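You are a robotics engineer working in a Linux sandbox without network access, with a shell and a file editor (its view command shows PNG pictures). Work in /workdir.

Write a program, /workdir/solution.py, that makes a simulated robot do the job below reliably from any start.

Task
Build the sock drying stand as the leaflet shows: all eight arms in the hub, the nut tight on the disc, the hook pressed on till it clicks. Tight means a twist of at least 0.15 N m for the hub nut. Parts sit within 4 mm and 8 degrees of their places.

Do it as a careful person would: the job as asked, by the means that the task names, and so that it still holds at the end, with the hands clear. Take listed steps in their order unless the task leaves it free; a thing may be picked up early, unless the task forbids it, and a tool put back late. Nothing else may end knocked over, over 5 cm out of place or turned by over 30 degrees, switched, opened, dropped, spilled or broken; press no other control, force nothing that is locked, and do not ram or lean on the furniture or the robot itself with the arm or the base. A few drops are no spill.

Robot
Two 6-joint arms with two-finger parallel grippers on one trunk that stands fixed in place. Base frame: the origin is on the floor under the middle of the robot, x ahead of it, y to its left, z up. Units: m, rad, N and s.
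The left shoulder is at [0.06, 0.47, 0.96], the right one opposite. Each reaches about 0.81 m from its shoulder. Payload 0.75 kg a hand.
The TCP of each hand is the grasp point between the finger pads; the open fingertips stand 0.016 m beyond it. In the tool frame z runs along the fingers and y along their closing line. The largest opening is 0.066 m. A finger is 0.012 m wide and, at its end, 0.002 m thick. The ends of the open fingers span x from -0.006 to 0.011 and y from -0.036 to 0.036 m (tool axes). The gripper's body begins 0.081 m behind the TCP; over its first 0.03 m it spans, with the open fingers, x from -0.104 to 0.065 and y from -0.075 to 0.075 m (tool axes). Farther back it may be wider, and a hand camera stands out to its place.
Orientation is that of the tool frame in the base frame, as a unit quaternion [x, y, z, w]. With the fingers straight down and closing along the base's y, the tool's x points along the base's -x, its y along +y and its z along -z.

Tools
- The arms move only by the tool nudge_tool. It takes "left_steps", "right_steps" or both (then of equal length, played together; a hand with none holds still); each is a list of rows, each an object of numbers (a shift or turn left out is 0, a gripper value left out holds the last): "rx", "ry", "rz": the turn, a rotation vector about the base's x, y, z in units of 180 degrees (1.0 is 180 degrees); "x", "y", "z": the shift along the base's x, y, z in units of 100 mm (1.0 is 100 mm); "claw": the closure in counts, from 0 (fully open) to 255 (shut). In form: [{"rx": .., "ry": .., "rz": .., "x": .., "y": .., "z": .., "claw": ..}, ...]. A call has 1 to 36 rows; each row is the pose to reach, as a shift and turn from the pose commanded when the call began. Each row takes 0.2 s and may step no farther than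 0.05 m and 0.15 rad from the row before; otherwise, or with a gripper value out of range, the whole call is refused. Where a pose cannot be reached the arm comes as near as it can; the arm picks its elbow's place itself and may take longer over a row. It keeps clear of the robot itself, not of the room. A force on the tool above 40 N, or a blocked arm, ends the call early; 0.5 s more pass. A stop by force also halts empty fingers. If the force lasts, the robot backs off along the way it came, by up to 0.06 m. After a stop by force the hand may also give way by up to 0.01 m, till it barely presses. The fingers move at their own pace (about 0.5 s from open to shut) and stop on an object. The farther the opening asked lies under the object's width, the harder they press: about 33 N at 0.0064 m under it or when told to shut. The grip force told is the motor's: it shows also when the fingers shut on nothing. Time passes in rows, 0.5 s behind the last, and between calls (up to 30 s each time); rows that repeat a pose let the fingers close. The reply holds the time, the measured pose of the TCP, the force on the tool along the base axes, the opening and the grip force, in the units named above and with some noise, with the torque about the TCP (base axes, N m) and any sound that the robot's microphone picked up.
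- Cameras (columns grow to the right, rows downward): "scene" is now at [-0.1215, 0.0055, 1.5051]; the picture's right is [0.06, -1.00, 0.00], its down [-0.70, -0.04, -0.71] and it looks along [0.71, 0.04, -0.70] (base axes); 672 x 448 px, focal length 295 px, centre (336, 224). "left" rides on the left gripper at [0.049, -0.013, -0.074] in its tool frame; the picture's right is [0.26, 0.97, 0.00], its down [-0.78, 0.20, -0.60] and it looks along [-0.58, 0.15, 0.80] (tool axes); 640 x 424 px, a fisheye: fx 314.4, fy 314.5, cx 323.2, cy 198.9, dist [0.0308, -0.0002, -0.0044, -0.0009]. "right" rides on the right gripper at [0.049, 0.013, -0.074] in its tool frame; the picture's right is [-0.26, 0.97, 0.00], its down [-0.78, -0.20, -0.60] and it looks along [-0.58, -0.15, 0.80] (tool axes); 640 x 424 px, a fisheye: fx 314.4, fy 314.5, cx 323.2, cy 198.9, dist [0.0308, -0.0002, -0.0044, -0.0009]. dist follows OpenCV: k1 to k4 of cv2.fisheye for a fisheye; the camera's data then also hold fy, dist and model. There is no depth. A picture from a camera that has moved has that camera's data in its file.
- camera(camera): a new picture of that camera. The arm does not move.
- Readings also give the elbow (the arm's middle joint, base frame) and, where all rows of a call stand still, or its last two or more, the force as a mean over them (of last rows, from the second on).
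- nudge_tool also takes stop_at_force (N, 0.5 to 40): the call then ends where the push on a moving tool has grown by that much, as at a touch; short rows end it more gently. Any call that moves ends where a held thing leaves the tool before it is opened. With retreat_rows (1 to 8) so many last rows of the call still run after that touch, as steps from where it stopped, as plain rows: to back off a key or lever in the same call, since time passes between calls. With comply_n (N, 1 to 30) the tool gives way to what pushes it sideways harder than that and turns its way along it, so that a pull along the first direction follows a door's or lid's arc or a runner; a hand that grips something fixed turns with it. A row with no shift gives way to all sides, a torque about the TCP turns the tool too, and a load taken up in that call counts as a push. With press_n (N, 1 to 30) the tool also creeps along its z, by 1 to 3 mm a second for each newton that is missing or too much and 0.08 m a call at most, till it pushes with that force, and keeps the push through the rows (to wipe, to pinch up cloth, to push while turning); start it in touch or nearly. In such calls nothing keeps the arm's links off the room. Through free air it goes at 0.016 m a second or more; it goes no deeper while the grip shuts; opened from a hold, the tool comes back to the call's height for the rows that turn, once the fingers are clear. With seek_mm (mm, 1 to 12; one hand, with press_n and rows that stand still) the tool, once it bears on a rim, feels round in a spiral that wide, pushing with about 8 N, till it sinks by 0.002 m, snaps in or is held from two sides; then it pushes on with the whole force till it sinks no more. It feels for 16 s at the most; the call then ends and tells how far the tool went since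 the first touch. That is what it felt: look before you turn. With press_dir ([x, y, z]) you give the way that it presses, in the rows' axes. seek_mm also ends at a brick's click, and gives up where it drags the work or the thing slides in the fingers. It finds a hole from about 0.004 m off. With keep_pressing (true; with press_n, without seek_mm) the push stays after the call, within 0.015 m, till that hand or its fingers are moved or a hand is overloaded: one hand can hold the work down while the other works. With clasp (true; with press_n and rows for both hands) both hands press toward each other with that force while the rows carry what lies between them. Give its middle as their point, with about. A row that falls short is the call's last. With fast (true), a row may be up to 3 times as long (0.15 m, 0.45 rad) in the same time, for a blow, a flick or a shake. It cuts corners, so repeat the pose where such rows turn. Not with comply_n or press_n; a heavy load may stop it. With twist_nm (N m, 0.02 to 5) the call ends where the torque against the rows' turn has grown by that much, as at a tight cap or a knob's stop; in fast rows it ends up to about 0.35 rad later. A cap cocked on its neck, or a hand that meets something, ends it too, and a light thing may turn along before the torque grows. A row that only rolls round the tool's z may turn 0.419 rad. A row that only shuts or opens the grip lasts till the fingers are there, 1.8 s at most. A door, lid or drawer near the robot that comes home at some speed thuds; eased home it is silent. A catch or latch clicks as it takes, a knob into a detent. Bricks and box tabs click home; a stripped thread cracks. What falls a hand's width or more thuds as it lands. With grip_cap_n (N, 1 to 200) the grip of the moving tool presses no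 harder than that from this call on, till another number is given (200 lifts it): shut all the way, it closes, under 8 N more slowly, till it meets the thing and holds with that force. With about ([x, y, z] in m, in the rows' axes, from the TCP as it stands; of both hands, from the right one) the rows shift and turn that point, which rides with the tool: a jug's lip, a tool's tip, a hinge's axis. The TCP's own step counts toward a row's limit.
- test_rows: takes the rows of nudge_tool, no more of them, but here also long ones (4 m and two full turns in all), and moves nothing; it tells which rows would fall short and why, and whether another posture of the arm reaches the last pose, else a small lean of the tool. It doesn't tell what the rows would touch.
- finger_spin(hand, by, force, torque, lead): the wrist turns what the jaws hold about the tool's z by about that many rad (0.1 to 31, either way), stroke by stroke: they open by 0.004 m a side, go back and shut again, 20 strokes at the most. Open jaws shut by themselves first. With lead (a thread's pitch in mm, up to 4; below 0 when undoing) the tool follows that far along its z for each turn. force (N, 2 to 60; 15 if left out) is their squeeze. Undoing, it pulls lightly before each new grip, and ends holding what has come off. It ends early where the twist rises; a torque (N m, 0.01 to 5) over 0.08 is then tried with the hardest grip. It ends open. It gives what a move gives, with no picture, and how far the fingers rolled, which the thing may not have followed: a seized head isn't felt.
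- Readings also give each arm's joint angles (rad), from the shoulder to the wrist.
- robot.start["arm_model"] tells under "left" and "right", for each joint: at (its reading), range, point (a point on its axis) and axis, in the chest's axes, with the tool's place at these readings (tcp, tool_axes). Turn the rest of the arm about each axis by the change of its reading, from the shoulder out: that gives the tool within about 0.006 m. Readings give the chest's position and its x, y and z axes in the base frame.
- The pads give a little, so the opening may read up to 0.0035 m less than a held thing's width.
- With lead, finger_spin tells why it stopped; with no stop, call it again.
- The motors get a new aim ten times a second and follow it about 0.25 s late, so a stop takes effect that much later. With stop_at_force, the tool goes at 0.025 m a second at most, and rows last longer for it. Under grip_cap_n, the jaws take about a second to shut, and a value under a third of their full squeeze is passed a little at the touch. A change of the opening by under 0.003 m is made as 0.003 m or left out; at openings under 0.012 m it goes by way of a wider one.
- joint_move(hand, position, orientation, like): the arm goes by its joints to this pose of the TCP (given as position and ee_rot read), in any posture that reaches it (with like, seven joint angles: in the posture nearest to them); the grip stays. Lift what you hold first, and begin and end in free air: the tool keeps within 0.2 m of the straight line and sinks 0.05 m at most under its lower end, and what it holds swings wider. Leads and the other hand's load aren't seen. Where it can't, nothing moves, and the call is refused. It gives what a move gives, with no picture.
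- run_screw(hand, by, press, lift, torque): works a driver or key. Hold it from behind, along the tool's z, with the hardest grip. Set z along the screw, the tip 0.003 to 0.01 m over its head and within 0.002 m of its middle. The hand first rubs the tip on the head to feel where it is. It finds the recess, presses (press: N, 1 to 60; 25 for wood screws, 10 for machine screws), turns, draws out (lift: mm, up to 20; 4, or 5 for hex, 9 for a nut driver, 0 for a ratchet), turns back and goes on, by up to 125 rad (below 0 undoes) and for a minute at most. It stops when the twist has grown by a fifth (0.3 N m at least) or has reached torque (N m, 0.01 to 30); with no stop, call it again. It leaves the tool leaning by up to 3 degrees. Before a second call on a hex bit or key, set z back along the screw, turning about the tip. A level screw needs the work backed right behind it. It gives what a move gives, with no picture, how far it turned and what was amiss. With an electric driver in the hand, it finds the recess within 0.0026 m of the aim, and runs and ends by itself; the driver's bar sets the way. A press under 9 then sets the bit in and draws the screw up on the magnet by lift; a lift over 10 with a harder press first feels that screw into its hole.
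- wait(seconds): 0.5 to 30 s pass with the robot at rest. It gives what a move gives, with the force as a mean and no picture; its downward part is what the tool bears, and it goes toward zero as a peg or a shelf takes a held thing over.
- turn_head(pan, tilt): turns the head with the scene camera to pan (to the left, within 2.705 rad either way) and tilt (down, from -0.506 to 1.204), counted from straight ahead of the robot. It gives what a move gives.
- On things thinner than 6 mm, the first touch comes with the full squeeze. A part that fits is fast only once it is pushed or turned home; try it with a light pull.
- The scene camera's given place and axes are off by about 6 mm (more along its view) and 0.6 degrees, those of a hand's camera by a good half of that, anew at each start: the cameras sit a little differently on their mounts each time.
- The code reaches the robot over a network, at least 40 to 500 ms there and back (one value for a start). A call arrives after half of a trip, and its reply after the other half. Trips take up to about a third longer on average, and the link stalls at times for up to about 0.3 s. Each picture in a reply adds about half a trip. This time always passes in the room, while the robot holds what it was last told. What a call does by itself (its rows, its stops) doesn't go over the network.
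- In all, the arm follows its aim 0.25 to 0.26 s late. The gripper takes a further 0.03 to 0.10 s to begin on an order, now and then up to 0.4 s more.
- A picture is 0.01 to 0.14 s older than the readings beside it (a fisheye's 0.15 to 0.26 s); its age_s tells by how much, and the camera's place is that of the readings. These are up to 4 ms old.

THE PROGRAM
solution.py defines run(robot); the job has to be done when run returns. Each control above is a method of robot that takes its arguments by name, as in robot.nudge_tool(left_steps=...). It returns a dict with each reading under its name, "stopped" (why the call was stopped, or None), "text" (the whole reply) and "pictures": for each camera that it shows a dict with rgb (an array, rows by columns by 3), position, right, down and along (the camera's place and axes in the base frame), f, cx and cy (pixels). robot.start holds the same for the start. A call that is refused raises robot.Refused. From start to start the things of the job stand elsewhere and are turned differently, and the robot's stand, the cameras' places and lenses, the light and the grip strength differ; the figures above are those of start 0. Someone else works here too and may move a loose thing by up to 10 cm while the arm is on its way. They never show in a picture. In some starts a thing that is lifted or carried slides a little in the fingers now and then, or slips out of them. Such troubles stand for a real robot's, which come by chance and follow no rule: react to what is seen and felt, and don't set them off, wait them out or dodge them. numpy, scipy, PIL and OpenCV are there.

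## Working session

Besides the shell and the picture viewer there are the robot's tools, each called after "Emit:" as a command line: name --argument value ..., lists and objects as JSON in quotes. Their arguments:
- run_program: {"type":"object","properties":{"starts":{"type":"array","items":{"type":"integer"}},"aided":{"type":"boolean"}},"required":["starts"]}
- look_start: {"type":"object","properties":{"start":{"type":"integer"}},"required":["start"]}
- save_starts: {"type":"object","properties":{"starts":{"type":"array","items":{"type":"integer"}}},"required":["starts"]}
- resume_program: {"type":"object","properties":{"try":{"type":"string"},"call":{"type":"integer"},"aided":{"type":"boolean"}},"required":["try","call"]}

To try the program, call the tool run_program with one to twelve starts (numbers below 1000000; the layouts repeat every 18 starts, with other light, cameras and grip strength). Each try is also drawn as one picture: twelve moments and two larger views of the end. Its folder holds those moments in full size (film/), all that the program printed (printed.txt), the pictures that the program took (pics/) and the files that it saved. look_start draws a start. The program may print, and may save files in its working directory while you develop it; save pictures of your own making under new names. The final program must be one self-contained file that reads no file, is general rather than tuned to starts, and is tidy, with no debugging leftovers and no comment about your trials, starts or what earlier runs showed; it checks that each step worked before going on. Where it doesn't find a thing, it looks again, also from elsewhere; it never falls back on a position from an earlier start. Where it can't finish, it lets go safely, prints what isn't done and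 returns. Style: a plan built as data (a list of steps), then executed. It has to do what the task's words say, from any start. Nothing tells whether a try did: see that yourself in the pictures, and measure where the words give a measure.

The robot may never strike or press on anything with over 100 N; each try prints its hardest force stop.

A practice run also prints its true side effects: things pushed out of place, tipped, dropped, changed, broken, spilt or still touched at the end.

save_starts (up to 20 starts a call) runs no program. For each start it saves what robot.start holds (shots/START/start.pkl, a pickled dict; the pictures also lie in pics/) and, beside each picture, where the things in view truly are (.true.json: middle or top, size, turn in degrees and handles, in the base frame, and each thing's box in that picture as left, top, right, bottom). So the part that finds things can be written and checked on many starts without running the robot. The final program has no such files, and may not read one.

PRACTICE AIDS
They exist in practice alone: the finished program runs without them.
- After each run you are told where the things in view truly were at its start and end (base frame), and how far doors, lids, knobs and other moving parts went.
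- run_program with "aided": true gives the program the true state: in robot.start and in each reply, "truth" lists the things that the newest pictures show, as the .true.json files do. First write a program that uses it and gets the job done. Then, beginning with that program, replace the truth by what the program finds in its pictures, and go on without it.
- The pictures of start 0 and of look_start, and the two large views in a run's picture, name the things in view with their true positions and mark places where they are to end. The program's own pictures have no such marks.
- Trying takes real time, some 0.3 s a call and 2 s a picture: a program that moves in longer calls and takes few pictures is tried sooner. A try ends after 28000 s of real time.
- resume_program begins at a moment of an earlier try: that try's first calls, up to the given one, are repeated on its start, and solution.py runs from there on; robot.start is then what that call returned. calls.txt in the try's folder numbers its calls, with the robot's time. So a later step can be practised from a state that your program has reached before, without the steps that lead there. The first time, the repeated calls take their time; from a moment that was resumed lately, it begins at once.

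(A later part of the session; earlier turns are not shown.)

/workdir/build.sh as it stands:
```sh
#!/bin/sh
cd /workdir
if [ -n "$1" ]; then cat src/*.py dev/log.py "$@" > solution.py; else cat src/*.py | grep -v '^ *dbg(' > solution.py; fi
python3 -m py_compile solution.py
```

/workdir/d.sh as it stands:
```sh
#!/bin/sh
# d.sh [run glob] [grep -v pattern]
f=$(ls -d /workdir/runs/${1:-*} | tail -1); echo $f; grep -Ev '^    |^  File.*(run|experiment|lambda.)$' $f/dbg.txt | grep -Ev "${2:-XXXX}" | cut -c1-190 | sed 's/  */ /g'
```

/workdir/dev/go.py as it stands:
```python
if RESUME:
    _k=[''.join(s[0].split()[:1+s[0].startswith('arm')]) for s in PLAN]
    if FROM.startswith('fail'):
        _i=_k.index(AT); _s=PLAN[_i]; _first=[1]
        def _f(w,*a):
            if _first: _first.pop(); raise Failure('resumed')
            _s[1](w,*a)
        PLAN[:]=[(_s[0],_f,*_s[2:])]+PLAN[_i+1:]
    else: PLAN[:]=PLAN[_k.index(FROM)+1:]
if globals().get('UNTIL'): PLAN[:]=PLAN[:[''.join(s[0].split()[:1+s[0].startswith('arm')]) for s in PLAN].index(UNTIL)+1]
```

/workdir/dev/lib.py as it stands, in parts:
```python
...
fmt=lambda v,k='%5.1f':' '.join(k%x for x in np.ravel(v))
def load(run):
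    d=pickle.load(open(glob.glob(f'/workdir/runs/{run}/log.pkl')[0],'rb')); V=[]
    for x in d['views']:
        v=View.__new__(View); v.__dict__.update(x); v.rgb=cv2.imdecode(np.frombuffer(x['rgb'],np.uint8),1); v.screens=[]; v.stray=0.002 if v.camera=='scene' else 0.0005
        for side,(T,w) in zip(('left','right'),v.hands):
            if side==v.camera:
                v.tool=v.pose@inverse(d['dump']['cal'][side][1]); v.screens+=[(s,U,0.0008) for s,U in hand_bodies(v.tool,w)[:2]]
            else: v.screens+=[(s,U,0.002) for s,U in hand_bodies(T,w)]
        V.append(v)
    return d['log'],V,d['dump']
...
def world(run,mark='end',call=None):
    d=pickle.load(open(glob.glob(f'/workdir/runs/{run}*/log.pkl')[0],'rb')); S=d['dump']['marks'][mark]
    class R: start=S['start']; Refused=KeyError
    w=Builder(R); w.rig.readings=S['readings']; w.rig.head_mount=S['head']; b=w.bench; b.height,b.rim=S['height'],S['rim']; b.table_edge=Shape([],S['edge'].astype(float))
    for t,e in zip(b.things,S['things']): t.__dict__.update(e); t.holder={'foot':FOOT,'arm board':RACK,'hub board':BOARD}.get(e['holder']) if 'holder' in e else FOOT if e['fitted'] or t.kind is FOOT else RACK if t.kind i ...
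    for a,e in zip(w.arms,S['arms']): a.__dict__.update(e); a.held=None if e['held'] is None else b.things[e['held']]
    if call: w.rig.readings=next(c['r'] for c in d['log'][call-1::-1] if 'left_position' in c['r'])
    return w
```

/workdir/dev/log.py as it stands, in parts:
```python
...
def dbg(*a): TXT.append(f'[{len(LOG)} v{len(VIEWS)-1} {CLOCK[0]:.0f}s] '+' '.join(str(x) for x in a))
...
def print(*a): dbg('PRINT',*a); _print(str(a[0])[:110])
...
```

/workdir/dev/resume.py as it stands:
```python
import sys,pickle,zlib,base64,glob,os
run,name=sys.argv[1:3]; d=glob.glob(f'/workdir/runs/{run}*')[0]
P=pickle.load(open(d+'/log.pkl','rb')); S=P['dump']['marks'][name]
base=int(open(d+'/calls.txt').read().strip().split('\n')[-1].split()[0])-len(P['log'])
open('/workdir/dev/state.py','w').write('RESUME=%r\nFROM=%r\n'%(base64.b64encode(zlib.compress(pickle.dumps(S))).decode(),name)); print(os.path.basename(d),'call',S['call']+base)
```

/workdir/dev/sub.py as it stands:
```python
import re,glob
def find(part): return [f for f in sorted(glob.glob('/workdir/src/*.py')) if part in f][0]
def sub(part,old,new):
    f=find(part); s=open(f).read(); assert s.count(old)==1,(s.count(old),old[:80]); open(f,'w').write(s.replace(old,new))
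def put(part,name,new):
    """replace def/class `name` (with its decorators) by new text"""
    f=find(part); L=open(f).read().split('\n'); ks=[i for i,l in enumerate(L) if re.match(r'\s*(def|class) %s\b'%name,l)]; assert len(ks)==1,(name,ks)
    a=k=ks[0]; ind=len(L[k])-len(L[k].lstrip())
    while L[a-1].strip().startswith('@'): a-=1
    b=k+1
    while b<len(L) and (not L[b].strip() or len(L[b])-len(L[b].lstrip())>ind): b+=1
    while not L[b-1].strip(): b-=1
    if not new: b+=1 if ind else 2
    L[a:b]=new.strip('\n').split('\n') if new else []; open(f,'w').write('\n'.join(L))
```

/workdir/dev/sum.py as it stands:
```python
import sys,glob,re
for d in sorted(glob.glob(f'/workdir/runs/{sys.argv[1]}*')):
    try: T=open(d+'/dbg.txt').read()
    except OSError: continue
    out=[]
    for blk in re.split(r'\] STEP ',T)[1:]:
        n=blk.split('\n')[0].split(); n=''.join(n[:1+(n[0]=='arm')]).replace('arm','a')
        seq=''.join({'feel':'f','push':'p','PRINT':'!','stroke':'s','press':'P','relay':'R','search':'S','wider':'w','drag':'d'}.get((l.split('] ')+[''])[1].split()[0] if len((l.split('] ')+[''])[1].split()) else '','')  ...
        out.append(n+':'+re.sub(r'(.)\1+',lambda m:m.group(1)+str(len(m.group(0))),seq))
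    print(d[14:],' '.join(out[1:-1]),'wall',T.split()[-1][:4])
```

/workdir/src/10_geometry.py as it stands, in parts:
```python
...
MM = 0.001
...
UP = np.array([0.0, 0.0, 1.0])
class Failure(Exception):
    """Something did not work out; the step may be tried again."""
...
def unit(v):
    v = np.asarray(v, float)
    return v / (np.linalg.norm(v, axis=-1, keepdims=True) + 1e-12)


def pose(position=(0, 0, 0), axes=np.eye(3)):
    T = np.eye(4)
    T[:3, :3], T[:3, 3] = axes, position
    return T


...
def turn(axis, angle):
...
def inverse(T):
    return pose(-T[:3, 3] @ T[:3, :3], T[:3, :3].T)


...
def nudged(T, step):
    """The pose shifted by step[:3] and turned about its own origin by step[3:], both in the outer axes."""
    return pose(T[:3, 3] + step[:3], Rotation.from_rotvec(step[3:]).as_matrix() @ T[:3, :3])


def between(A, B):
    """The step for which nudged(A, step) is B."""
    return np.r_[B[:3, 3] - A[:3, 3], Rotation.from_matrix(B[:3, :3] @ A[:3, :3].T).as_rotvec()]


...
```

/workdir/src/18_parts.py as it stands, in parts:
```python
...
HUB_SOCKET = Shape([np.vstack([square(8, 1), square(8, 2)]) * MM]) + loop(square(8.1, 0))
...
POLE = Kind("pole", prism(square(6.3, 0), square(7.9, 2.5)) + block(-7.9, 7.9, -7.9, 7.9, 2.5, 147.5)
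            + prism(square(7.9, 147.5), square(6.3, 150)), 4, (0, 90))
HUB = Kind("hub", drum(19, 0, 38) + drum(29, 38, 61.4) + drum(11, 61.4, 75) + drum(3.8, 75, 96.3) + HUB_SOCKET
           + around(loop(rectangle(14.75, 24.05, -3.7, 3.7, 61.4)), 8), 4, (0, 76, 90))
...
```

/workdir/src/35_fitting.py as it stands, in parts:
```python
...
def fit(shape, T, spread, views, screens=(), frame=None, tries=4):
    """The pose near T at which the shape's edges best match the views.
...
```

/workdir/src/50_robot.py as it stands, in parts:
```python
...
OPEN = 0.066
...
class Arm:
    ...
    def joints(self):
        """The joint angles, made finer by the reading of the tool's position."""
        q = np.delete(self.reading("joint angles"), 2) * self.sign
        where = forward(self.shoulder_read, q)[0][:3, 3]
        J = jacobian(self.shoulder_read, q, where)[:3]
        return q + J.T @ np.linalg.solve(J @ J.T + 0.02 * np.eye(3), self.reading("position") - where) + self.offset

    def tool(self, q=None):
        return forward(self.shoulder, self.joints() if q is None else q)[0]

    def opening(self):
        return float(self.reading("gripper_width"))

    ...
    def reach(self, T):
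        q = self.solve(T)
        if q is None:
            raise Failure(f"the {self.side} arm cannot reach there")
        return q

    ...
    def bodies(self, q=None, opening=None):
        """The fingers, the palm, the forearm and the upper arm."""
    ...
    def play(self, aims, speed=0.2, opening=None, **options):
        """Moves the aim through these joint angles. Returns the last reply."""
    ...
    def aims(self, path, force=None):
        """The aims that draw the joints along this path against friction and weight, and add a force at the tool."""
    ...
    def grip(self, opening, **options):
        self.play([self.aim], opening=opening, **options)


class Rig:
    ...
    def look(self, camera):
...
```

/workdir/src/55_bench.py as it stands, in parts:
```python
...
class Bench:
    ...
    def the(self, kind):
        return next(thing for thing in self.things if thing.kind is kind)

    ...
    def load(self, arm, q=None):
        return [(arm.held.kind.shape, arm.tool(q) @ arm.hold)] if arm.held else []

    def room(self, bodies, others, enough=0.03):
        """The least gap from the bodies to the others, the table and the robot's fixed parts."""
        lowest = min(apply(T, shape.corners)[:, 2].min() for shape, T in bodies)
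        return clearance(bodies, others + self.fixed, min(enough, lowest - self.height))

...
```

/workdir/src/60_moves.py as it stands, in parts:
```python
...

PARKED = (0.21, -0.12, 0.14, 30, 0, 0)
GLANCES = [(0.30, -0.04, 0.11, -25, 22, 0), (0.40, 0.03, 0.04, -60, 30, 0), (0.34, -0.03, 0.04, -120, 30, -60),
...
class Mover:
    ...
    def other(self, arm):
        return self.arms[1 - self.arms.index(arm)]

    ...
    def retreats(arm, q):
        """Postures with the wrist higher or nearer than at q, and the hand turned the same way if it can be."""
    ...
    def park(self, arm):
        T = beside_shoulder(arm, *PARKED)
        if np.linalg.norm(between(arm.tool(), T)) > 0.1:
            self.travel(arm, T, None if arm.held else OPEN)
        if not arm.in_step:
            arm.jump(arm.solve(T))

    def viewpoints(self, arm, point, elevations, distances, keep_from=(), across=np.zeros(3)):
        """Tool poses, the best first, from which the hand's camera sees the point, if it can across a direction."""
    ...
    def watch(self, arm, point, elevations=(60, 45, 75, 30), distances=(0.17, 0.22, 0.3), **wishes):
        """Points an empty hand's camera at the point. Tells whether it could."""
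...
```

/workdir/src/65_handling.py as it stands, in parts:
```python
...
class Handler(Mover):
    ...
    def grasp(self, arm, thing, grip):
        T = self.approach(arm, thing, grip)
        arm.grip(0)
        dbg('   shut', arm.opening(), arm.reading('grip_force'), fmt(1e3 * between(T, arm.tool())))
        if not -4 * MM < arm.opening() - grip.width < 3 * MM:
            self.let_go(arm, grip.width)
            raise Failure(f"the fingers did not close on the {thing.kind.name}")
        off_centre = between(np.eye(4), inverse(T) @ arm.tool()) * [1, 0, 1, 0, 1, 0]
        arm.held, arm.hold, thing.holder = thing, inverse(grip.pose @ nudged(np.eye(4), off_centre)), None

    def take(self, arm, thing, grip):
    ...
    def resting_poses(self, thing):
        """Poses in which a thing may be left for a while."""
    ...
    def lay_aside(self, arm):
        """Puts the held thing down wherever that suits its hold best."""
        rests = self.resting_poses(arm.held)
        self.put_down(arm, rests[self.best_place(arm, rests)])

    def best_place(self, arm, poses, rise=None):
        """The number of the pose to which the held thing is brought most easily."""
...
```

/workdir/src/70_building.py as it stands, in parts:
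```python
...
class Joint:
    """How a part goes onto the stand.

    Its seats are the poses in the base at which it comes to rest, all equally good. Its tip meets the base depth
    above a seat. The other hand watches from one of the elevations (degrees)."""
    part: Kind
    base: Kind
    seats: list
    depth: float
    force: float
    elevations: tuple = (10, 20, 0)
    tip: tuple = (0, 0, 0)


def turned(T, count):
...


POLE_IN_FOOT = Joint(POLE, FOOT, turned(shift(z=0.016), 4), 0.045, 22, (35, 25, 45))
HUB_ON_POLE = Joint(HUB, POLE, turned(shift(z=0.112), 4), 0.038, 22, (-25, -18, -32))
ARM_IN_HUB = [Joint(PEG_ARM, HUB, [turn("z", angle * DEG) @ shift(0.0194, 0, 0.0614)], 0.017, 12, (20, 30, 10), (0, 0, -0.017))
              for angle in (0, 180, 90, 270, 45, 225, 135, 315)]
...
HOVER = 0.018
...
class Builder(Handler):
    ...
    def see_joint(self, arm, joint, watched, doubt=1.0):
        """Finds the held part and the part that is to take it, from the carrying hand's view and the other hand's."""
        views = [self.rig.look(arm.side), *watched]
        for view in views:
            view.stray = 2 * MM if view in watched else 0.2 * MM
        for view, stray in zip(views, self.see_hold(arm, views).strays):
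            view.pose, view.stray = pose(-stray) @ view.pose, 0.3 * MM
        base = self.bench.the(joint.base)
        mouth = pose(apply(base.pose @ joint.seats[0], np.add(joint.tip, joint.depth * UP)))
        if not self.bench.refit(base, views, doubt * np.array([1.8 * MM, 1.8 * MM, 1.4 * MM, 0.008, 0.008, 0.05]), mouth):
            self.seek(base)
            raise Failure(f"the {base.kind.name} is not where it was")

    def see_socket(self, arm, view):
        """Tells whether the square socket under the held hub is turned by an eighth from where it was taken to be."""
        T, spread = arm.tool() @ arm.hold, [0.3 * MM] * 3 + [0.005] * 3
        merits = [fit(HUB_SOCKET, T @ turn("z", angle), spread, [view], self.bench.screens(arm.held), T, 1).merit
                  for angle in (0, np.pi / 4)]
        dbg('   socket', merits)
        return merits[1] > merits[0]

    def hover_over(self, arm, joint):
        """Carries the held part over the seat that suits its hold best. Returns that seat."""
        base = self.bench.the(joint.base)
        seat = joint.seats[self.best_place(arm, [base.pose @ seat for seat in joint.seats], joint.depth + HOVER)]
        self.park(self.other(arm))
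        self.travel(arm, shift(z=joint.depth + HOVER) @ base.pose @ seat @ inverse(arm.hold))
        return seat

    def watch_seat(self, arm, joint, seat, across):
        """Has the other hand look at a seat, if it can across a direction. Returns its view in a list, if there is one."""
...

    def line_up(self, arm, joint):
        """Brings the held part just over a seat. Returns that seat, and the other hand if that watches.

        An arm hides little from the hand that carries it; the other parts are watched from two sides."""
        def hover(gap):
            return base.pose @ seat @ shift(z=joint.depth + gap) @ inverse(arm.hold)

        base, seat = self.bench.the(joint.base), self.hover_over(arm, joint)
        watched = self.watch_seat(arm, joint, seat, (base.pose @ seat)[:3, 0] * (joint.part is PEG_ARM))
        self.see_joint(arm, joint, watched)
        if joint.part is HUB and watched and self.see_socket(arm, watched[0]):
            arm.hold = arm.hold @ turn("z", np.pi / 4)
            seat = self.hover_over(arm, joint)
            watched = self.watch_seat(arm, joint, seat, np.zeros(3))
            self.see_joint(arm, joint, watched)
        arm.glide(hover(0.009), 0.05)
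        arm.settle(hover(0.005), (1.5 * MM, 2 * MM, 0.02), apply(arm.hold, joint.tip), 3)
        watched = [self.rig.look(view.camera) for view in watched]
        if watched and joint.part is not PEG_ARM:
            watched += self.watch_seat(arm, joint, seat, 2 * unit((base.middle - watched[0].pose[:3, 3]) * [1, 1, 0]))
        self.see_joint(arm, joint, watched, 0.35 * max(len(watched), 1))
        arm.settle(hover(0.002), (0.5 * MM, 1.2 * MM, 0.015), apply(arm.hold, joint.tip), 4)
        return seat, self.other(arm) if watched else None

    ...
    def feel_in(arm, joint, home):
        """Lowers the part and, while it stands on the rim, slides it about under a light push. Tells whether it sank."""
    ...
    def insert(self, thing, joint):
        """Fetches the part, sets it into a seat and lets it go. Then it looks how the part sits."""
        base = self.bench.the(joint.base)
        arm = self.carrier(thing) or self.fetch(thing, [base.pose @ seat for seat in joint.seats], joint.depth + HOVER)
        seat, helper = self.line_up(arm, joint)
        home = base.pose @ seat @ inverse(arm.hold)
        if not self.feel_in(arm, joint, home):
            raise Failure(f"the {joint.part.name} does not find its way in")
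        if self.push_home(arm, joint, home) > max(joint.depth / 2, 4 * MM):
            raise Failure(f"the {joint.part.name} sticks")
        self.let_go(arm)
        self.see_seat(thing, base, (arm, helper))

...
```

Emit:
run_program --starts '[1,2,11,14]' --aided true

```text
start 1: the program ran to its end; ended at 233 s after 122 calls; force stops 0; side effects: none; picture: runs/028_start1/film.png
truly, at the start (base frame, m): sock stand foot middle [0.583, 0.127, 0.775], turned -110.0 degrees; square pole middle [0.671, -0.217, 0.827], turned -88.0 degrees; sock stand hub middle [0.659, -0.149, 0.801], turned -77.0 degrees; peg arm middle [0.412, 0.355, 0.788], turned -81.0 degrees; peg arm middle [0.448, 0.361, 0.788], turned -81.0 degrees; peg arm middle [0.483, 0.366, 0.788], turned -81.0 degrees; peg arm middle [0.519, 0.372, 0.788], turned -81.0 degrees; peg arm middle [0.554, 0.377, 0.788], turned -81.0 degrees; peg arm middle [0.59, 0.383, 0.788], turned -81.0 degrees; peg arm middle [0.625, 0.388, 0.788], turned -81.0 degrees; peg arm middle [0.661, 0.394, 0.788], turned -81.0 degrees; locking disc middle [0.414, -0.146, 0.749], turned -138.0 degrees; hub nut middle [0.561, -0.116, 0.767], turned -168.0 degrees; sock stand hook middle [0.488, -0.256, 0.757], turned 30.0 degrees; hub board middle [0.579, -0.175, 0.758], turned -88.0 degrees
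truly, at the end (base frame, m): sock stand foot middle [0.448, 0.1, 0.775], turned -108.0 degrees; square pole middle [0.448, 0.1, 0.835], turned -18.0 degrees; sock stand hub middle [0.659, -0.15, 0.801], turned -77.0 degrees; peg arm middle [0.412, 0.355, 0.788], turned -81.0 degrees; peg arm middle [0.448, 0.361, 0.788], turned -81.0 degrees; peg arm middle [0.483, 0.366, 0.788], turned -81.0 degrees; peg arm middle [0.519, 0.372, 0.788], turned -81.0 degrees; peg arm middle [0.554, 0.377, 0.788], turned -81.0 degrees; peg arm middle [0.59, 0.383, 0.788], turned -81.0 degrees; peg arm middle [0.625, 0.388, 0.788], turned -81.0 degrees; peg arm middle [0.661, 0.394, 0.788], turned -81.0 degrees; locking disc middle [0.414, -0.146, 0.749], turned -138.0 degrees; hub nut middle [0.561, -0.117, 0.767], turned -168.0 degrees; sock stand hook middle [0.488, -0.256, 0.757], turned 30.0 degrees; arm board middle [0.537, 0.37, 0.775], turned -81.0 degrees; hub board middle [0.579, -0.175, 0.758], turned -88.0 degrees
Trouble with 'hub onto the pole': the left arm has no clear way.
Trouble with 'hub onto the pole': the left arm has no clear way.
Trouble with 'hub onto the pole': the left arm has no clear way.
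Trouble with 'hub onto the pole': the left arm has no clear way.
Trouble with 'hub onto the pole': the left arm has no clear way.
Trouble with 'hub onto the pole': the left arm has no clear way.
Trouble with 'hands clear': the left arm has no clear way.
Trouble with 'hands clear': the left arm has no clear way.
Trouble with 'hands clear': the left arm has no clear way.
Trouble with 'hands clear': the left arm has no clear way.
Trouble with 'hands clear': the left arm has no clear way.
Trouble with 'hands clear': the left arm has no clear way.
Not done: hub onto the pole; arm 1 into the hub; arm 2 into the hub; arm 3 into the hub; arm 4 into the hub; a

start 2: the program ran to its end; ended at 391 s after 272 calls; force stops 0; side effects: sa hub is still touched; picture: runs/028_start2/film.png
truly, at the start (base frame, m): sock stand foot middle [0.437, -0.096, 0.78], turned 158.0 degrees; square pole middle [0.483, -0.408, 0.833], turned -96.0 degrees; sock stand hub middle [0.562, -0.318, 0.798], turned -78.0 degrees; peg arm middle [0.33, 0.186, 0.794], turned -70.0 degrees; peg arm middle [0.364, 0.198, 0.794], turned -70.0 degrees; peg arm middle [0.398, 0.21, 0.794], turned -70.0 degrees; peg arm middle [0.432, 0.222, 0.794], turned -70.0 degrees; peg arm middle [0.466, 0.234, 0.794], turned -70.0 degrees; peg arm middle [0.5, 0.246, 0.794], turned -70.0 degrees; peg arm middle [0.534, 0.259, 0.794], turned -70.0 degrees; peg arm middle [0.568, 0.271, 0.794], turned -70.0 degrees; locking disc middle [0.558, -0.417, 0.755], turned -85.0 degrees; hub nut middle [0.398, -0.346, 0.772], turned 164.0 degrees; sock stand hook middle [0.244, -0.402, 0.756], turned 21.0 degrees; arm board middle [0.45, 0.224, 0.781], turned -70.0 degrees; hub board middle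 [0.398, -0.354, 0.764], turned -96.0 degrees
truly, at the end (base frame, m): sock stand foot middle [0.318, -0.009, 0.78], turned 151.0 degrees; square pole middle [0.318, -0.009, 0.841], turned -119.0 degrees; sock stand hub middle [0.314, -0.013, 1.022], turned 14.0 degrees; peg arm middle [0.33, 0.186, 0.794], turned -70.0 degrees; peg arm middle [0.364, 0.198, 0.794], turned -70.0 degrees; peg arm middle [0.398, 0.21, 0.794], turned -70.0 degrees; peg arm middle [0.432, 0.222, 0.794], turned -70.0 degrees; peg arm middle [0.466, 0.234, 0.794], turned -70.0 degrees; peg arm middle [0.5, 0.246, 0.794], turned -70.0 degrees; peg arm middle [0.534, 0.259, 0.794], turned -70.0 degrees; peg arm middle [0.568, 0.271, 0.794], turned -70.0 degrees; locking disc middle [0.558, -0.417, 0.755], turned -85.0 degrees; hub nut middle [0.398, -0.346, 0.772], turned 164.0 degrees; sock stand hook middle [0.244, -0.402, 0.756], turned 21.0 degrees; arm board middle [0.45, 0.224, 0.781], turned -70.0 degrees; hub board middle [0.398, -0.354, 0.764], turned -96.0 degrees
Trouble with 'hub onto the pole': stopped in row 5 (right hand): the held thing left the tool; the commanded p
The hub has slipped out of the fingers.
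Trouble with 'hub onto the pole': the hub does not find its way in.
Trouble with 'hub onto the pole': the hub does not find its way in.
Trouble with 'hub onto the pole': the hub cannot be placed as it is held.
Trouble with 'hub onto the pole': the hub does not find its way in.
Trouble with 'hub onto the pole': the hub does not find its way in.
Trouble with 'hands clear': the hub cannot be placed as it is held.
Trouble with 'hands clear': the hub cannot be placed as it is held.
Trouble with 'hands clear': the hub cannot be placed as it is held.
Trouble with 'hands clear': the hub cannot be placed as it is held.
Trouble with 'hands clear': the hub cannot be placed as it is held.
Trouble with 'hands clear': the hub cannot be placed as it is held.
Not done: hub onto the pole; arm 1 into the hub; arm 2 into the hub; arm 3 into the hub; arm 4 into the hub; a

start 11: the program ran to its end; ended at 509 s after 222 calls; force stops 0; side effects: none; picture: runs/028_start11/film.png
truly, at the start (base frame, m): sock stand foot middle [0.486, 0.056, 0.769], turned 100.0 degrees; square pole middle [0.511, -0.359, 0.822], turned -88.0 degrees; sock stand hub middle [0.3, -0.486, 0.768], turned 165.0 degrees; peg arm middle [0.323, 0.284, 0.783], turned -81.0 degrees; peg arm middle [0.359, 0.29, 0.783], turned -81.0 degrees; peg arm middle [0.394, 0.295, 0.783], turned -81.0 degrees; peg arm middle [0.43, 0.301, 0.783], turned -81.0 degrees; peg arm middle [0.465, 0.307, 0.783], turned -81.0 degrees; peg arm middle [0.501, 0.313, 0.783], turned -81.0 degrees; peg arm middle [0.536, 0.319, 0.783], turned -81.0 degrees; peg arm middle [0.572, 0.325, 0.783], turned -81.0 degrees; locking disc middle [0.413, -0.279, 0.752], turned 35.0 degrees; hub nut middle [0.595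, -0.289, 0.753], turned -44.0 degrees; sock stand hook middle [0.294, -0.29, 0.753], turned 3.0 degrees; arm board middle [0.448, 0.3, 0.77], turned -81.0 degrees; hub board middle [0.419, -0.317, 0.753], turned -88.0 degrees
truly, at the end (base frame, m): sock stand foot middle [0.368, 0.052, 0.769], turned 91.0 degrees; square pole middle [0.368, 0.052, 0.83], turned -89.0 degrees; sock stand hub middle [0.361, -0.128, 0.787], turned -165.0 degrees; peg arm middle [0.323, 0.284, 0.783], turned -81.0 degrees; peg arm middle [0.359, 0.29, 0.783], turned -81.0 degrees; peg arm middle [0.394, 0.295, 0.783], turned -81.0 degrees; peg arm middle [0.43, 0.301, 0.783], turned -81.0 degrees; peg arm middle [0.465, 0.307, 0.783], turned -81.0 degrees; peg arm middle [0.501, 0.313, 0.783], turned -81.0 degrees; peg arm middle [0.536, 0.319, 0.783], turned -81.0 degrees; peg arm middle [0.572, 0.325, 0.783], turned -81.0 degrees; locking disc middle [0.411, -0.279, 0.752], turned 34.0 degrees; hub nut middle [0.595, -0.289, 0.753], turned -44.0 degrees; sock stand hook middle [0.292, -0.29, 0.753], turned 2.0 degrees
Trouble with 'hub onto the pole': the pole is not where it was.
Trouble with 'hub onto the pole': the pole is not where it was.
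Trouble with 'hub onto the pole': the pole is not where it was.
Trouble with 'hub onto the pole': the pole is not where it was.
Trouble with 'hub onto the pole': the pole is not where it was.
Trouble with 'hub onto the pole': the pole is not where it was.
Not done: hub onto the pole; arm 1 into the hub; arm 2 into the hub; arm 3 into the hub; arm 4 into the hub; a

start 14: the program ran to its end; ended at 452 s after 222 calls; force stops 0; side effects: none; picture: runs/028_start14/film.png
truly, at the start (base frame, m): sock stand foot middle [0.494, 0.004, 0.781], turned 47.0 degrees; square pole middle [0.544, -0.379, 0.833], turned -97.0 degrees; sock stand hub middle [0.305, -0.255, 0.799], turned -11.0 degrees; peg arm middle [0.393, 0.269, 0.794], turned -98.0 degrees; peg arm middle [0.429, 0.264, 0.794], turned -98.0 degrees; peg arm middle [0.465, 0.259, 0.794], turned -98.0 degrees; peg arm middle [0.5, 0.253, 0.794], turned -98.0 degrees; peg arm middle [0.536, 0.248, 0.794], turned -98.0 degrees; peg arm middle [0.572, 0.243, 0.794], turned -98.0 degrees; peg arm middle [0.607, 0.238, 0.794], turned -98.0 degrees; peg arm middle [0.643, 0.232, 0.794], turned -98.0 degrees; locking disc middle [0.49, -0.263, 0.763], turned 36.0 degrees; hub nut middle [0.614, -0.335, 0.765], turned 73.0 degrees; sock stand hook middle [0.56, -0.271, 0.765], turned -3.0 degrees; hub board middle [0.46, -0.324, 0.764], turned -97.0 degrees
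truly, at the end (base frame, m): sock stand foot middle [0.379, 0.033, 0.781], turned 55.0 degrees; square pole middle [0.379, 0.033, 0.841], turned -125.0 degrees; sock stand hub middle [0.348, -0.105, 0.799], turned -45.0 degrees; peg arm middle [0.393, 0.269, 0.794], turned -98.0 degrees; peg arm middle [0.429, 0.264, 0.794], turned -98.0 degrees; peg arm middle [0.465, 0.259, 0.794], turned -98.0 degrees; peg arm middle [0.5, 0.253, 0.794], turned -98.0 degrees; peg arm middle [0.536, 0.248, 0.794], turned -98.0 degrees; peg arm middle [0.572, 0.243, 0.794], turned -98.0 degrees; peg arm middle [0.607, 0.238, 0.794], turned -98.0 degrees; peg arm middle [0.643, 0.232, 0.794], turned -98.0 degrees; locking disc middle [0.49, -0.263, 0.763], turned 36.0 degrees; hub nut middle [0.614, -0.335, 0.765], turned 73.0 degrees; sock stand hook middle [0.56, -0.271, 0.765], turned -3.0 degrees
Trouble with 'hub onto the pole': the pole is not where it was.
Trouble with 'hub onto the pole': the pole is not where it was.
Trouble with 'hub onto the pole': the pole is not where it was.
Trouble with 'hub onto the pole': the pole is not where it was.
Trouble with 'hub onto the pole': the pole is not where it was.
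Trouble with 'hub onto the pole': the pole is not where it was.
Not done: hub onto the pole; arm 1 into the hub; arm 2 into the hub; arm 3 into the hub; arm 4 into the hub; a
```

```bash
cd /workdir; python3 dev/sum.py 028
```

```text
028_start1 place:d4 pole:f4p3 hub:!6 wall 364.
028_start11 place:d3 pole:f2p3 hub:!6 wall 770.
028_start14 place:d3 pole:f4p7 hub:!4w!2 wall 713.
028_start2 place:d4 pole:f3p3 hub:!2Sf17!w2f17!2f17!f17! wall 599.
```

```bash
cd /workdir && ./d.sh '028_start1' | sed -n '/STEP pole/,/PRINT/p' | grep "travel\|PRINT"; for s in 11 14; do ./d.sh 028_start$s | sed -n '/STEP hub/,/PRINT/p' | grep -v "settled" | tail -14| cut -c1-120; done; ./d.sh '028_start2' | sed -n '/STEP hub/,/find its way/p' | grep -v "settled\|travel\|MARK\|s] $" | cut -c1-120| awk '!/feel/{n=0} /feel/{n++} n<4'
```

```text
[83 v32 161s] travel left [0, 1] 0.52 -0.39 1.83 0.00 1.70 -0.00 room 30 30
[84 v32 166s] travel right [0, 1] 0.58 0.69 1.71 -2.37 0.81 -0.49 room 30 14
[94 v33 184s] travel right [0, 3, 9, 1] 0.87 0.71 1.40 2.32 0.51 0.68 room 23 18
[96 v33 195s] travel left [0, 1] -0.43 0.50 1.67 -0.89 0.93 1.71 room 30 28
[105 v36 207s] travel left [0, 7, 15, 1] -1.05 0.46 2.33 2.41 0.87 1.20 room 25 30
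[122 v40 232s] PRINT Trouble with 'hub onto the pole': the left arm has no clear way.
[120 v40 222s] grasp hub right lean 40 x up 0.64 skew 0 cost 0.1
[120 v40 222s] travel left [0, 3, 1] 0.51 -0.38 1.82 0.00 1.70 -0.01 room 30 30
[121 v40 230s] travel right [0, 9, 1] -0.68 0.44 2.22 0.63 1.16 -2.38 room 20 12
[123 v41 236s] refit hub m 0.54 s 168 -0.5 0.8 2.4 39.3 -16.5 14.7 
[128 v41 243s] shut 0.0569 33.5 -0.0 0.8 -0.5 -0.5 -0.8 2.9
[129 v41 245s] travel right [0, 10, 1] 0.95 0.46 1.35 0.37 0.68 2.57 room 30 18
[132 v42 255s] refit hub m 0.57 s 162 -0.2 -0.4 0.1 3.1 1.2 3.2 
[132 v42 255s] refit pole m 0.00 s 0 0.0 0.0 0.0 0.0 0.0 0.0 
[132 v42 255s] travel right [0, 1] -0.53 -0.37 1.81 0.01 1.70 -0.00 room 15 30
[133 v42 263s] travel left [0, 1] -0.45 0.23 1.71 -0.75 1.17 -0.65 room 30 30
[135 v43 267s] travel left [0, 1] -1.08 0.21 1.52 0.13 1.19 -0.85 room 30 30
[137 v44 270s] travel left [0, 1] -0.29 0.52 1.20 -0.77 1.56 -2.16 room 30 30
[139 v45 276s] stand m 0.58 s 485 -0.0 0.1 0.6 -4.2 1.0 30.2
[139 v45 276s] PRINT Trouble with 'hub onto the pole': the pole is not where it was.
[122 v40 199s] grasp hub right lean 30 x up 0.50 skew 0 cost 0.0
[122 v40 199s] travel left [0, 4, 1] 0.52 -0.38 1.82 -0.00 1.70 -0.00 room 30 30
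[123 v40 205s] travel right [0, 2, 1] 0.43 0.38 1.91 0.42 1.23 0.65 room 23 12
[125 v41 209s] refit hub m 0.65 s 191 0.9 -0.1 -0.7 -0.0 -2.9 0.3 
[130 v41 215s] shut 0.0568 33.4 -1.5 0.2 -0.2 2.9 5.1 3.0
[131 v41 217s] travel right [0, 9, 1] 0.92 0.55 1.09 0.31 1.06 2.47 room 30 18
[133 v42 221s] refit hub m 0.55 s 155 0.6 0.4 -0.4 4.9 -1.7 -0.6 
[133 v42 221s] refit pole m 0.00 s 0 0.0 0.0 0.0 0.0 0.0 0.0 
[133 v42 221s] travel right [0, 1] -0.53 -0.38 1.82 0.00 1.70 -0.00 room 22 30
[134 v42 229s] travel left [0, 1] -0.47 0.24 1.63 -0.74 1.22 -0.72 room 30 30
[136 v43 232s] travel left [0, 1] -1.09 0.24 1.42 0.13 1.27 -0.84 room 30 30
[138 v44 235s] travel left [0, 1] -0.31 0.58 1.05 -0.78 1.62 -2.24 room 30 30
[140 v45 241s] stand m 0.55 s 464 -0.1 0.7 1.7 0.8 2.1 2.3
[140 v45 241s] PRINT Trouble with 'hub onto the pole': the pole is not where it was.
[131 v42 226s] STEP hub onto the pole
[131 v42 226s] fetch hub (0.3045987573861582, 1, 259, [0, 3])
[131 v42 226s] grasp hub right lean 30 x up 0.50 skew 0 cost 0.0
[134 v43 239s] refit hub m 0.67 s 196 0.0 -1.0 -0.2 -5.2 0.3 2.3 
[139 v43 246s] shut 0.057 33.2 1.4 0.0 -0.5 3.2 3.0 -2.2
[141 v43 250s] TEXT ['stopped in row 5 (right hand): the held thing left the tool; the commanded pose is now the measure
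[141 v43 250s] PRINT Trouble with 'hub onto the pole': stopped in row 5 (right hand): the held thing left the tool; the 
[143 v43 252s] PRINT The hub has slipped out of the fingers.
[149 v46 261s] refit hub m 0.07 s 21 -1.0 0.1 -0.4 4.7 15.8 -5.1 
[149 v46 261s] search hub m 0.62 s 118 570.4 -203.0 777.2
[149 v46 261s] fetch hub (2.3792270305032774, 1, 103, [0, 0])
[149 v46 261s] grasp hub right lean 90 x up 1.00 skew 0 cost 1.1
[151 v47 268s] refit hub m 0.43 s 133 -0.3 -0.0 0.8 -17.0 -10.1 -10.5 
[156 v47 274s] shut 0.0563 33.2 0.3 -1.4 0.0 1.1 3.7 -8.4
[159 v48 283s] refit hub m 0.47 s 167 0.2 0.6 -0.7 3.8 2.6 -5.7 
[159 v48 283s] refit pole m 0.56 s 35 0.2 -0.3 -0.3 0.7 0.1 28.1 
[162 v49 286s] refit hub m 0.48 s 170 0.0 0.1 -0.1 -0.0 0.2 -6.3 
[162 v49 286s] refit pole m 0.57 s 27 -0.2 -0.1 -0.0 -0.3 0.3 -0.6 
[164 v49 288s] feel 0.0 0.0 | 0.2 0.1 0.1 -1.9 -4.1 1.1 [-0.5 -0.4 2.3]
[165 v49 289s] feel 0.0 0.0 | 0.3 0.2 0.0 1.9 3.1 -1.0 [-2.2 -0.9 3.6]
[166 v49 290s] feel -0.7 0.7 | 0.5 0.1 0.1 1.6 0.9 -18.6 [6.4 4.5 0. ]
[180 v49 303s] PRINT Trouble with 'hub onto the pole': the hub does not find its way in.
```

```bash
cd /workdir && cat > /tmp/a.py <<'E'
exec(open('/workdir/dev/lib.py').read())
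w=world('028_start1/','end') if 0 else None
import builtins
_g=glob.glob; glob.glob=lambda p:sorted(_g(p))
w=world('028_start1','end'); a,b=w.arms
q=a.joints(); print(fmt(q,'%.2f'),fmt(a.tool()[:3,3]*1e3),fmt(b.tool()[:3,3]*1e3))
for p in [q]+w.retreats(a,q):
    out=[]
    for others in (w.bench.bodies(),b.bodies(),[]):
        out.append(min(w.room(a,x,OPEN,others) for x in np.linspace(q,p,12)))
    print(fmt(p,'%.2f'),fmt(np.array(out)*1e3))
w=world('028_start11','fail139',129); w.arms[0].rig.readings=w.rig.readings
a,b=w.arms; T=w.bench.the(POLE).pose@HUB_ON_POLE.seats[0]
for dz in (0,0.05,0.1):
  for el in (-32,-25,-18,-10,0,10):
    t=time.time(); n=len(list(itertools.islice(w.viewpoints(a,T[:3,3]+(0.038+dz)*UP,(el,),(0.17,0.22,0.3)),10))); print(dz,el,n,'%.1f'%(time.time()-t),end=' | ')
E
python3 /tmp/a.py; sed -i "s|glob.glob(f'/workdir/runs/{run}\*/log.pkl')\[0\]|sorted(glob.glob(f'/workdir/runs/{run}*/log.pkl'))[0]|; s|glob.glob(f'/workdir/runs/{run}/log.pkl')\[0\]|sorted(glob.glob(f'/workdir/runs/{run}/log.pkl'))[0]|" dev/lib.py; sed -i "s|d=glob.glob(f'/workdir/runs/{run}\*')\[0\]|d=sorted(glob.glob(f'/workdir/runs/{run}*'))[0]|" dev/resume.py
```

```text
-1.05 0.47 2.32 2.41 0.88 1.19 372.0 138.5 837.1 429.0  57.5 898.7
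-1.05 0.47 2.32 2.41 0.88 1.19  30.0  30.0  30.0
-1.05 0.30 2.33 2.41 0.76 1.19  25.1  30.0  30.0
-1.05 0.10 2.37 2.41 0.64 1.19  25.5  30.0  30.0
-1.05 -0.18 2.38 2.41 0.44 1.19  27.0  30.0  30.0
-1.05 -0.48 2.31 2.41 0.31 1.19  23.8  30.0  30.0
-1.05 -0.53 2.07 2.41 0.31 1.19  21.9  29.3  30.0
-1.05 0.14 2.65 2.41 0.88 1.19  21.8  21.8  21.8
-1.05 -0.31 2.55 2.41 0.47 1.19  26.7  30.0  30.0
0 -32 0 0.1 | 0 -25 0 0.2 | 0 -18 0 0.3 | 0 -10 10 0.4 | 0 0 10 0.1 | 0 10 10 0.1 | 0.05 -32 0 0.2 | 0.05 -25 4 0.3 | 0.05 -18 10 0.1 | 0.05 -10 10 0.0 | 0.05 0 10 0.1 | 0.05 10 10 0.0 | 0.1 -32 10 0.1 | 0.1 -25 10 0.0 | 0.1 -18 10 0.0 | 0.1 -10 10 0.0 | 0.1 0 10 0.0 | 0.1 10 10 0.0 | 
```

```bash
cd /workdir && cat > /tmp/p.py <<'E'
exec(open('/workdir/dev/sub.py').read())
put('60_','travel','''
    def route(self, arm, goal, width, berth):
        """The postures of a clear way to the goal, or None: straight through the joints, or over what is between."""
        start = arm.joints()
        others = self.bench.bodies() + self.other(arm).bodies() + self.bench.load(self.other(arm))
        ends = [(q, self.room(arm, q, width, others)) for q in (start, goal)]
        stops = np.array([start, goal] + self.retreats(arm, start) + self.retreats(arm, goal))

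        @functools.cache
        def clear(a, b):
            for q in np.linspace(stops[a], stops[b], int(sweep(stops[b] - stops[a]) / 0.025) + 2)[1:]:
                need = min([0.028] + [gap - 2 * MM + 0.12 * max(sweep(q - end) - 0.05, 0) for end, gap in ends])
                if self.room(arm, q, width, others) < min(need, berth * need):
                    return False
            return True

        lengths = sweep(stops[:, None] - stops) + 0.02
        while True:
            toward = shortest_path(lengths, indices=1, return_predecessors=True)[1]
            if toward[0] < 0:
                return None
            route = [0]
            while route[-1] != 1:
                route.append(toward[route[-1]])
            blocked = next((leg for leg in itertools.pairwise(route) if not clear(*leg)), None)
            if blocked is None:
                dbg('   travel', arm.side, route, fmt(goal, '%.2f'), 'room', fmt([e[1] * 1e3 for e in ends], '%.0f'), berth)
                return list(stops[route[1:]])
            lengths[blocked] = lengths[blocked[::-1]] = np.inf

    def travel(self, arm, T, opening=None):
        """Brings the tool to a pose by a clear way, if it can one that gives everything a wide berth."""
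        goal, width = arm.reach(T), max(arm.opening(), opening or 0)
        route = next(filter(None, (self.route(arm, goal, width, berth) for berth in (1, 0.7, 0.35))), None)
        if not route:
            raise Failure(f"the {arm.side} arm has no clear way")
        arm.trim = np.zeros(6)
        arm.play(arm.aims(route), 0.16 if arm.held else 0.22, opening)
''')
sub('60_','''PARKED = ''','''def sweep(change):
    """About how far the hand moves with this change of the joint angles."""
    return np.linalg.norm(change * [0.55, 0.55, 0.45, 0.25, 0.25, 0.13], axis=-1)


PARKED = ''')
put('70_','see_socket','''
    def see_socket(self, arm):
        """Shows the other hand the hub from below: its top does not tell how the square socket is turned."""
        helper, pole = self.other(arm), self.bench.the(POLE)
        spot = pole.middle + 0.21 * UP + 0.12 * unit((arm.shoulder[:3, 3] - pole.middle) * [1, 1, 0])
        poses = turned(pose(spot), 24)
        self.park(helper)
        self.travel(arm, poses[self.best_place(arm, poses, 0)] @ inverse(arm.hold))
        if self.watch(helper, spot, (-35, -28, -20)):
            view, T = self.rig.look(helper.side), arm.tool() @ arm.hold
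            T = fit(HUB.shape, T, [2 * MM] * 3 + [0.03] * 3, [view]).pose
            merits = [fit(HUB_SOCKET, T @ turn("z", angle), [0.3 * MM] * 3 + [0.005] * 3, [view], (), T, 1).merit
                      for angle in (0, np.pi / 4)]
            dbg('   socket', merits)
            arm.hold = arm.hold @ turn("z", np.argmax(merits) * np.pi / 4)
''')
put('70_','hover_over','')
sub('70_','''        base, seat = self.bench.the(joint.base), self.hover_over(arm, joint)
''','''        base = self.bench.the(joint.base)
        seat = joint.seats[self.best_place(arm, [base.pose @ seat for seat in joint.seats], joint.depth + HOVER)]
        self.park(self.other(arm))
        self.travel(arm, hover(HOVER))
''')
sub('70_','''        if joint.part is HUB and watched and self.see_socket(arm, watched[0]):
            arm.hold = arm.hold @ turn("z", np.pi / 4)
            seat = self.hover_over(arm, joint)
            watched = self.watch_seat(arm, joint, seat, np.zeros(3))
            self.see_joint(arm, joint, watched)
''','')
sub('70_','''        seat, helper = self.line_up(arm, joint)
        home = base.pose @ seat @ inverse(arm.hold)
        if not self.feel_in(arm, joint, home):
''','''        if joint.part is HUB:
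            self.see_socket(arm)
        seat, helper = self.line_up(arm, joint)
        home = base.pose @ seat @ inverse(arm.hold)
        if not self.feel_in(arm, joint, home):
            if joint.part is HUB:
                arm.hold = arm.hold @ turn("z", np.pi / 4)
''')
sub('70_','(-25, -18, -32))','(0, -10, 10, -20, 20))'); sub('70_','(10, 20, 0)','(10, 20, 0, 30)'); sub('70_','(35, 25, 45)','(35, 25, 45, 15)'); sub('70_','(20, 30, 10)','(20, 30, 10, 40)')
sub('65_','''        """Puts the held thing down wherever that suits its hold best."""
        rests = self.resting_poses(arm.held)
''','''        """Puts the held thing down in a free place or where it was taken, whichever suits its hold best."""
        rests = self.resting_poses(arm.held) + [arm.held.last_pose]
''')
sub('65_','''        arm.held, arm.hold, thing.holder = thing, inverse(grip.pose @ nudged(np.eye(4), off_centre)), None
''','''        arm.held, arm.hold = thing, inverse(grip.pose @ nudged(np.eye(4), off_centre))
        thing.last_pose, thing.holder = thing.pose, None
''')
E
python3 /tmp/p.py; sed -i 's/^def print(\*a).*/def print(*a):\n    dbg("PRINT",*a)\n    if not str(a[0]).startswith(("Trouble","Looking")): _print(str(a[0])[:60])/' dev/log.py; ./build.sh dev/go.py; ./d.sh 028_start14 | grep -A14 -m1 feel | cut -c1-110;./d.sh 028_start2 | grep -m5 feel | cut -c1-110
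```

```text
[108 v38 181s] feel 0.0 0.0 | -0.5 1.4 0.3 4.6 -3.1 1.3 [-3.5 -2.9 0.7]
[109 v38 182s] feel -0.7 0.7 | -0.2 1.0 1.0 0.9 3.2 -17.0 [ -6.4 -10.3 -2.5]
[110 v38 183s] feel 0.1 -1.4 | -0.1 -0.9 -1.6 -4.6 -1.0 17.2 [ 7.2 12.9 -0.3]
[111 v38 184s] feel -0.1 -0.9 | -0.0 -0.8 -2.8 -1.6 -0.9 16.2 [ 7. 11.9 0.1]
[112 v38 185s] push 1.0 1.0 0.7 27.8 5.6 -2.1 -4.1 [ 0.1 -2.4 2.6]
[113 v38 187s] push 1.0 1.0 0.6 16.0 8.3 -4.7 -2.9 [-0.2 -0.7 4. ]
[114 v38 188s] push 1.0 2.0 1.8 16.2 17.1 -12.3 -2.1 [-1.5 -4.4 11.7]
[115 v38 190s] push 6.5 1.0 0.8 15.2 3.6 -3.9 -2.0 [-3.9 -7.1 4.5]
[116 v38 192s] push 12.0 0.2 -1.4 9.1 0.5 4.2 -2.1 [2. 4.4 0.9]
[117 v38 194s] push 12.0 0.2 -1.6 6.2 6.1 -1.4 -1.0 [2.4 5. 1.9]
[118 v38 196s] push 12.0 0.4 -1.3 -0.9 1.8 0.0 -1.9 [1. 3.6 7.2]
[122 v40 199s] refit foot m 0.50 s 130 -0.2 -0.5 -1.4 0.5 1.2 0.0 
[122 v40 199s] refit pole m 0.56 s 130 -0.1 0.7 -0.2 2.8 -2.9 -1.3 
[122 v40 199s] sits 0.4 -0.3 0.3 -8.8 1.6 3138.3
[122 v40 199s] MARK pole
[122 v40 218s] feel 0.0 0.0 | 1.5 1.5 0.2 4.4 -4.5 -2.0 [-0.4 0.2 1.9]
[123 v40 218s] feel 0.0 0.0 | 1.8 2.0 0.0 10.8 -4.7 -4.4 [2.7 6.6 9.3]
[124 v40 219s] feel -0.7 0.7 | -1.0 -0.9 -4.4 -4.7 4.8 -12.1 [-3.7 -6.8 -1.1]
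[164 v49 288s] feel 0.0 0.0 | 0.2 0.1 0.1 -1.9 -4.1 1.1 [-0.5 -0.4 2.3]
[165 v49 289s] feel 0.0 0.0 | 0.3 0.2 0.0 1.9 3.1 -1.0 [-2.2 -0.9 3.6]
```

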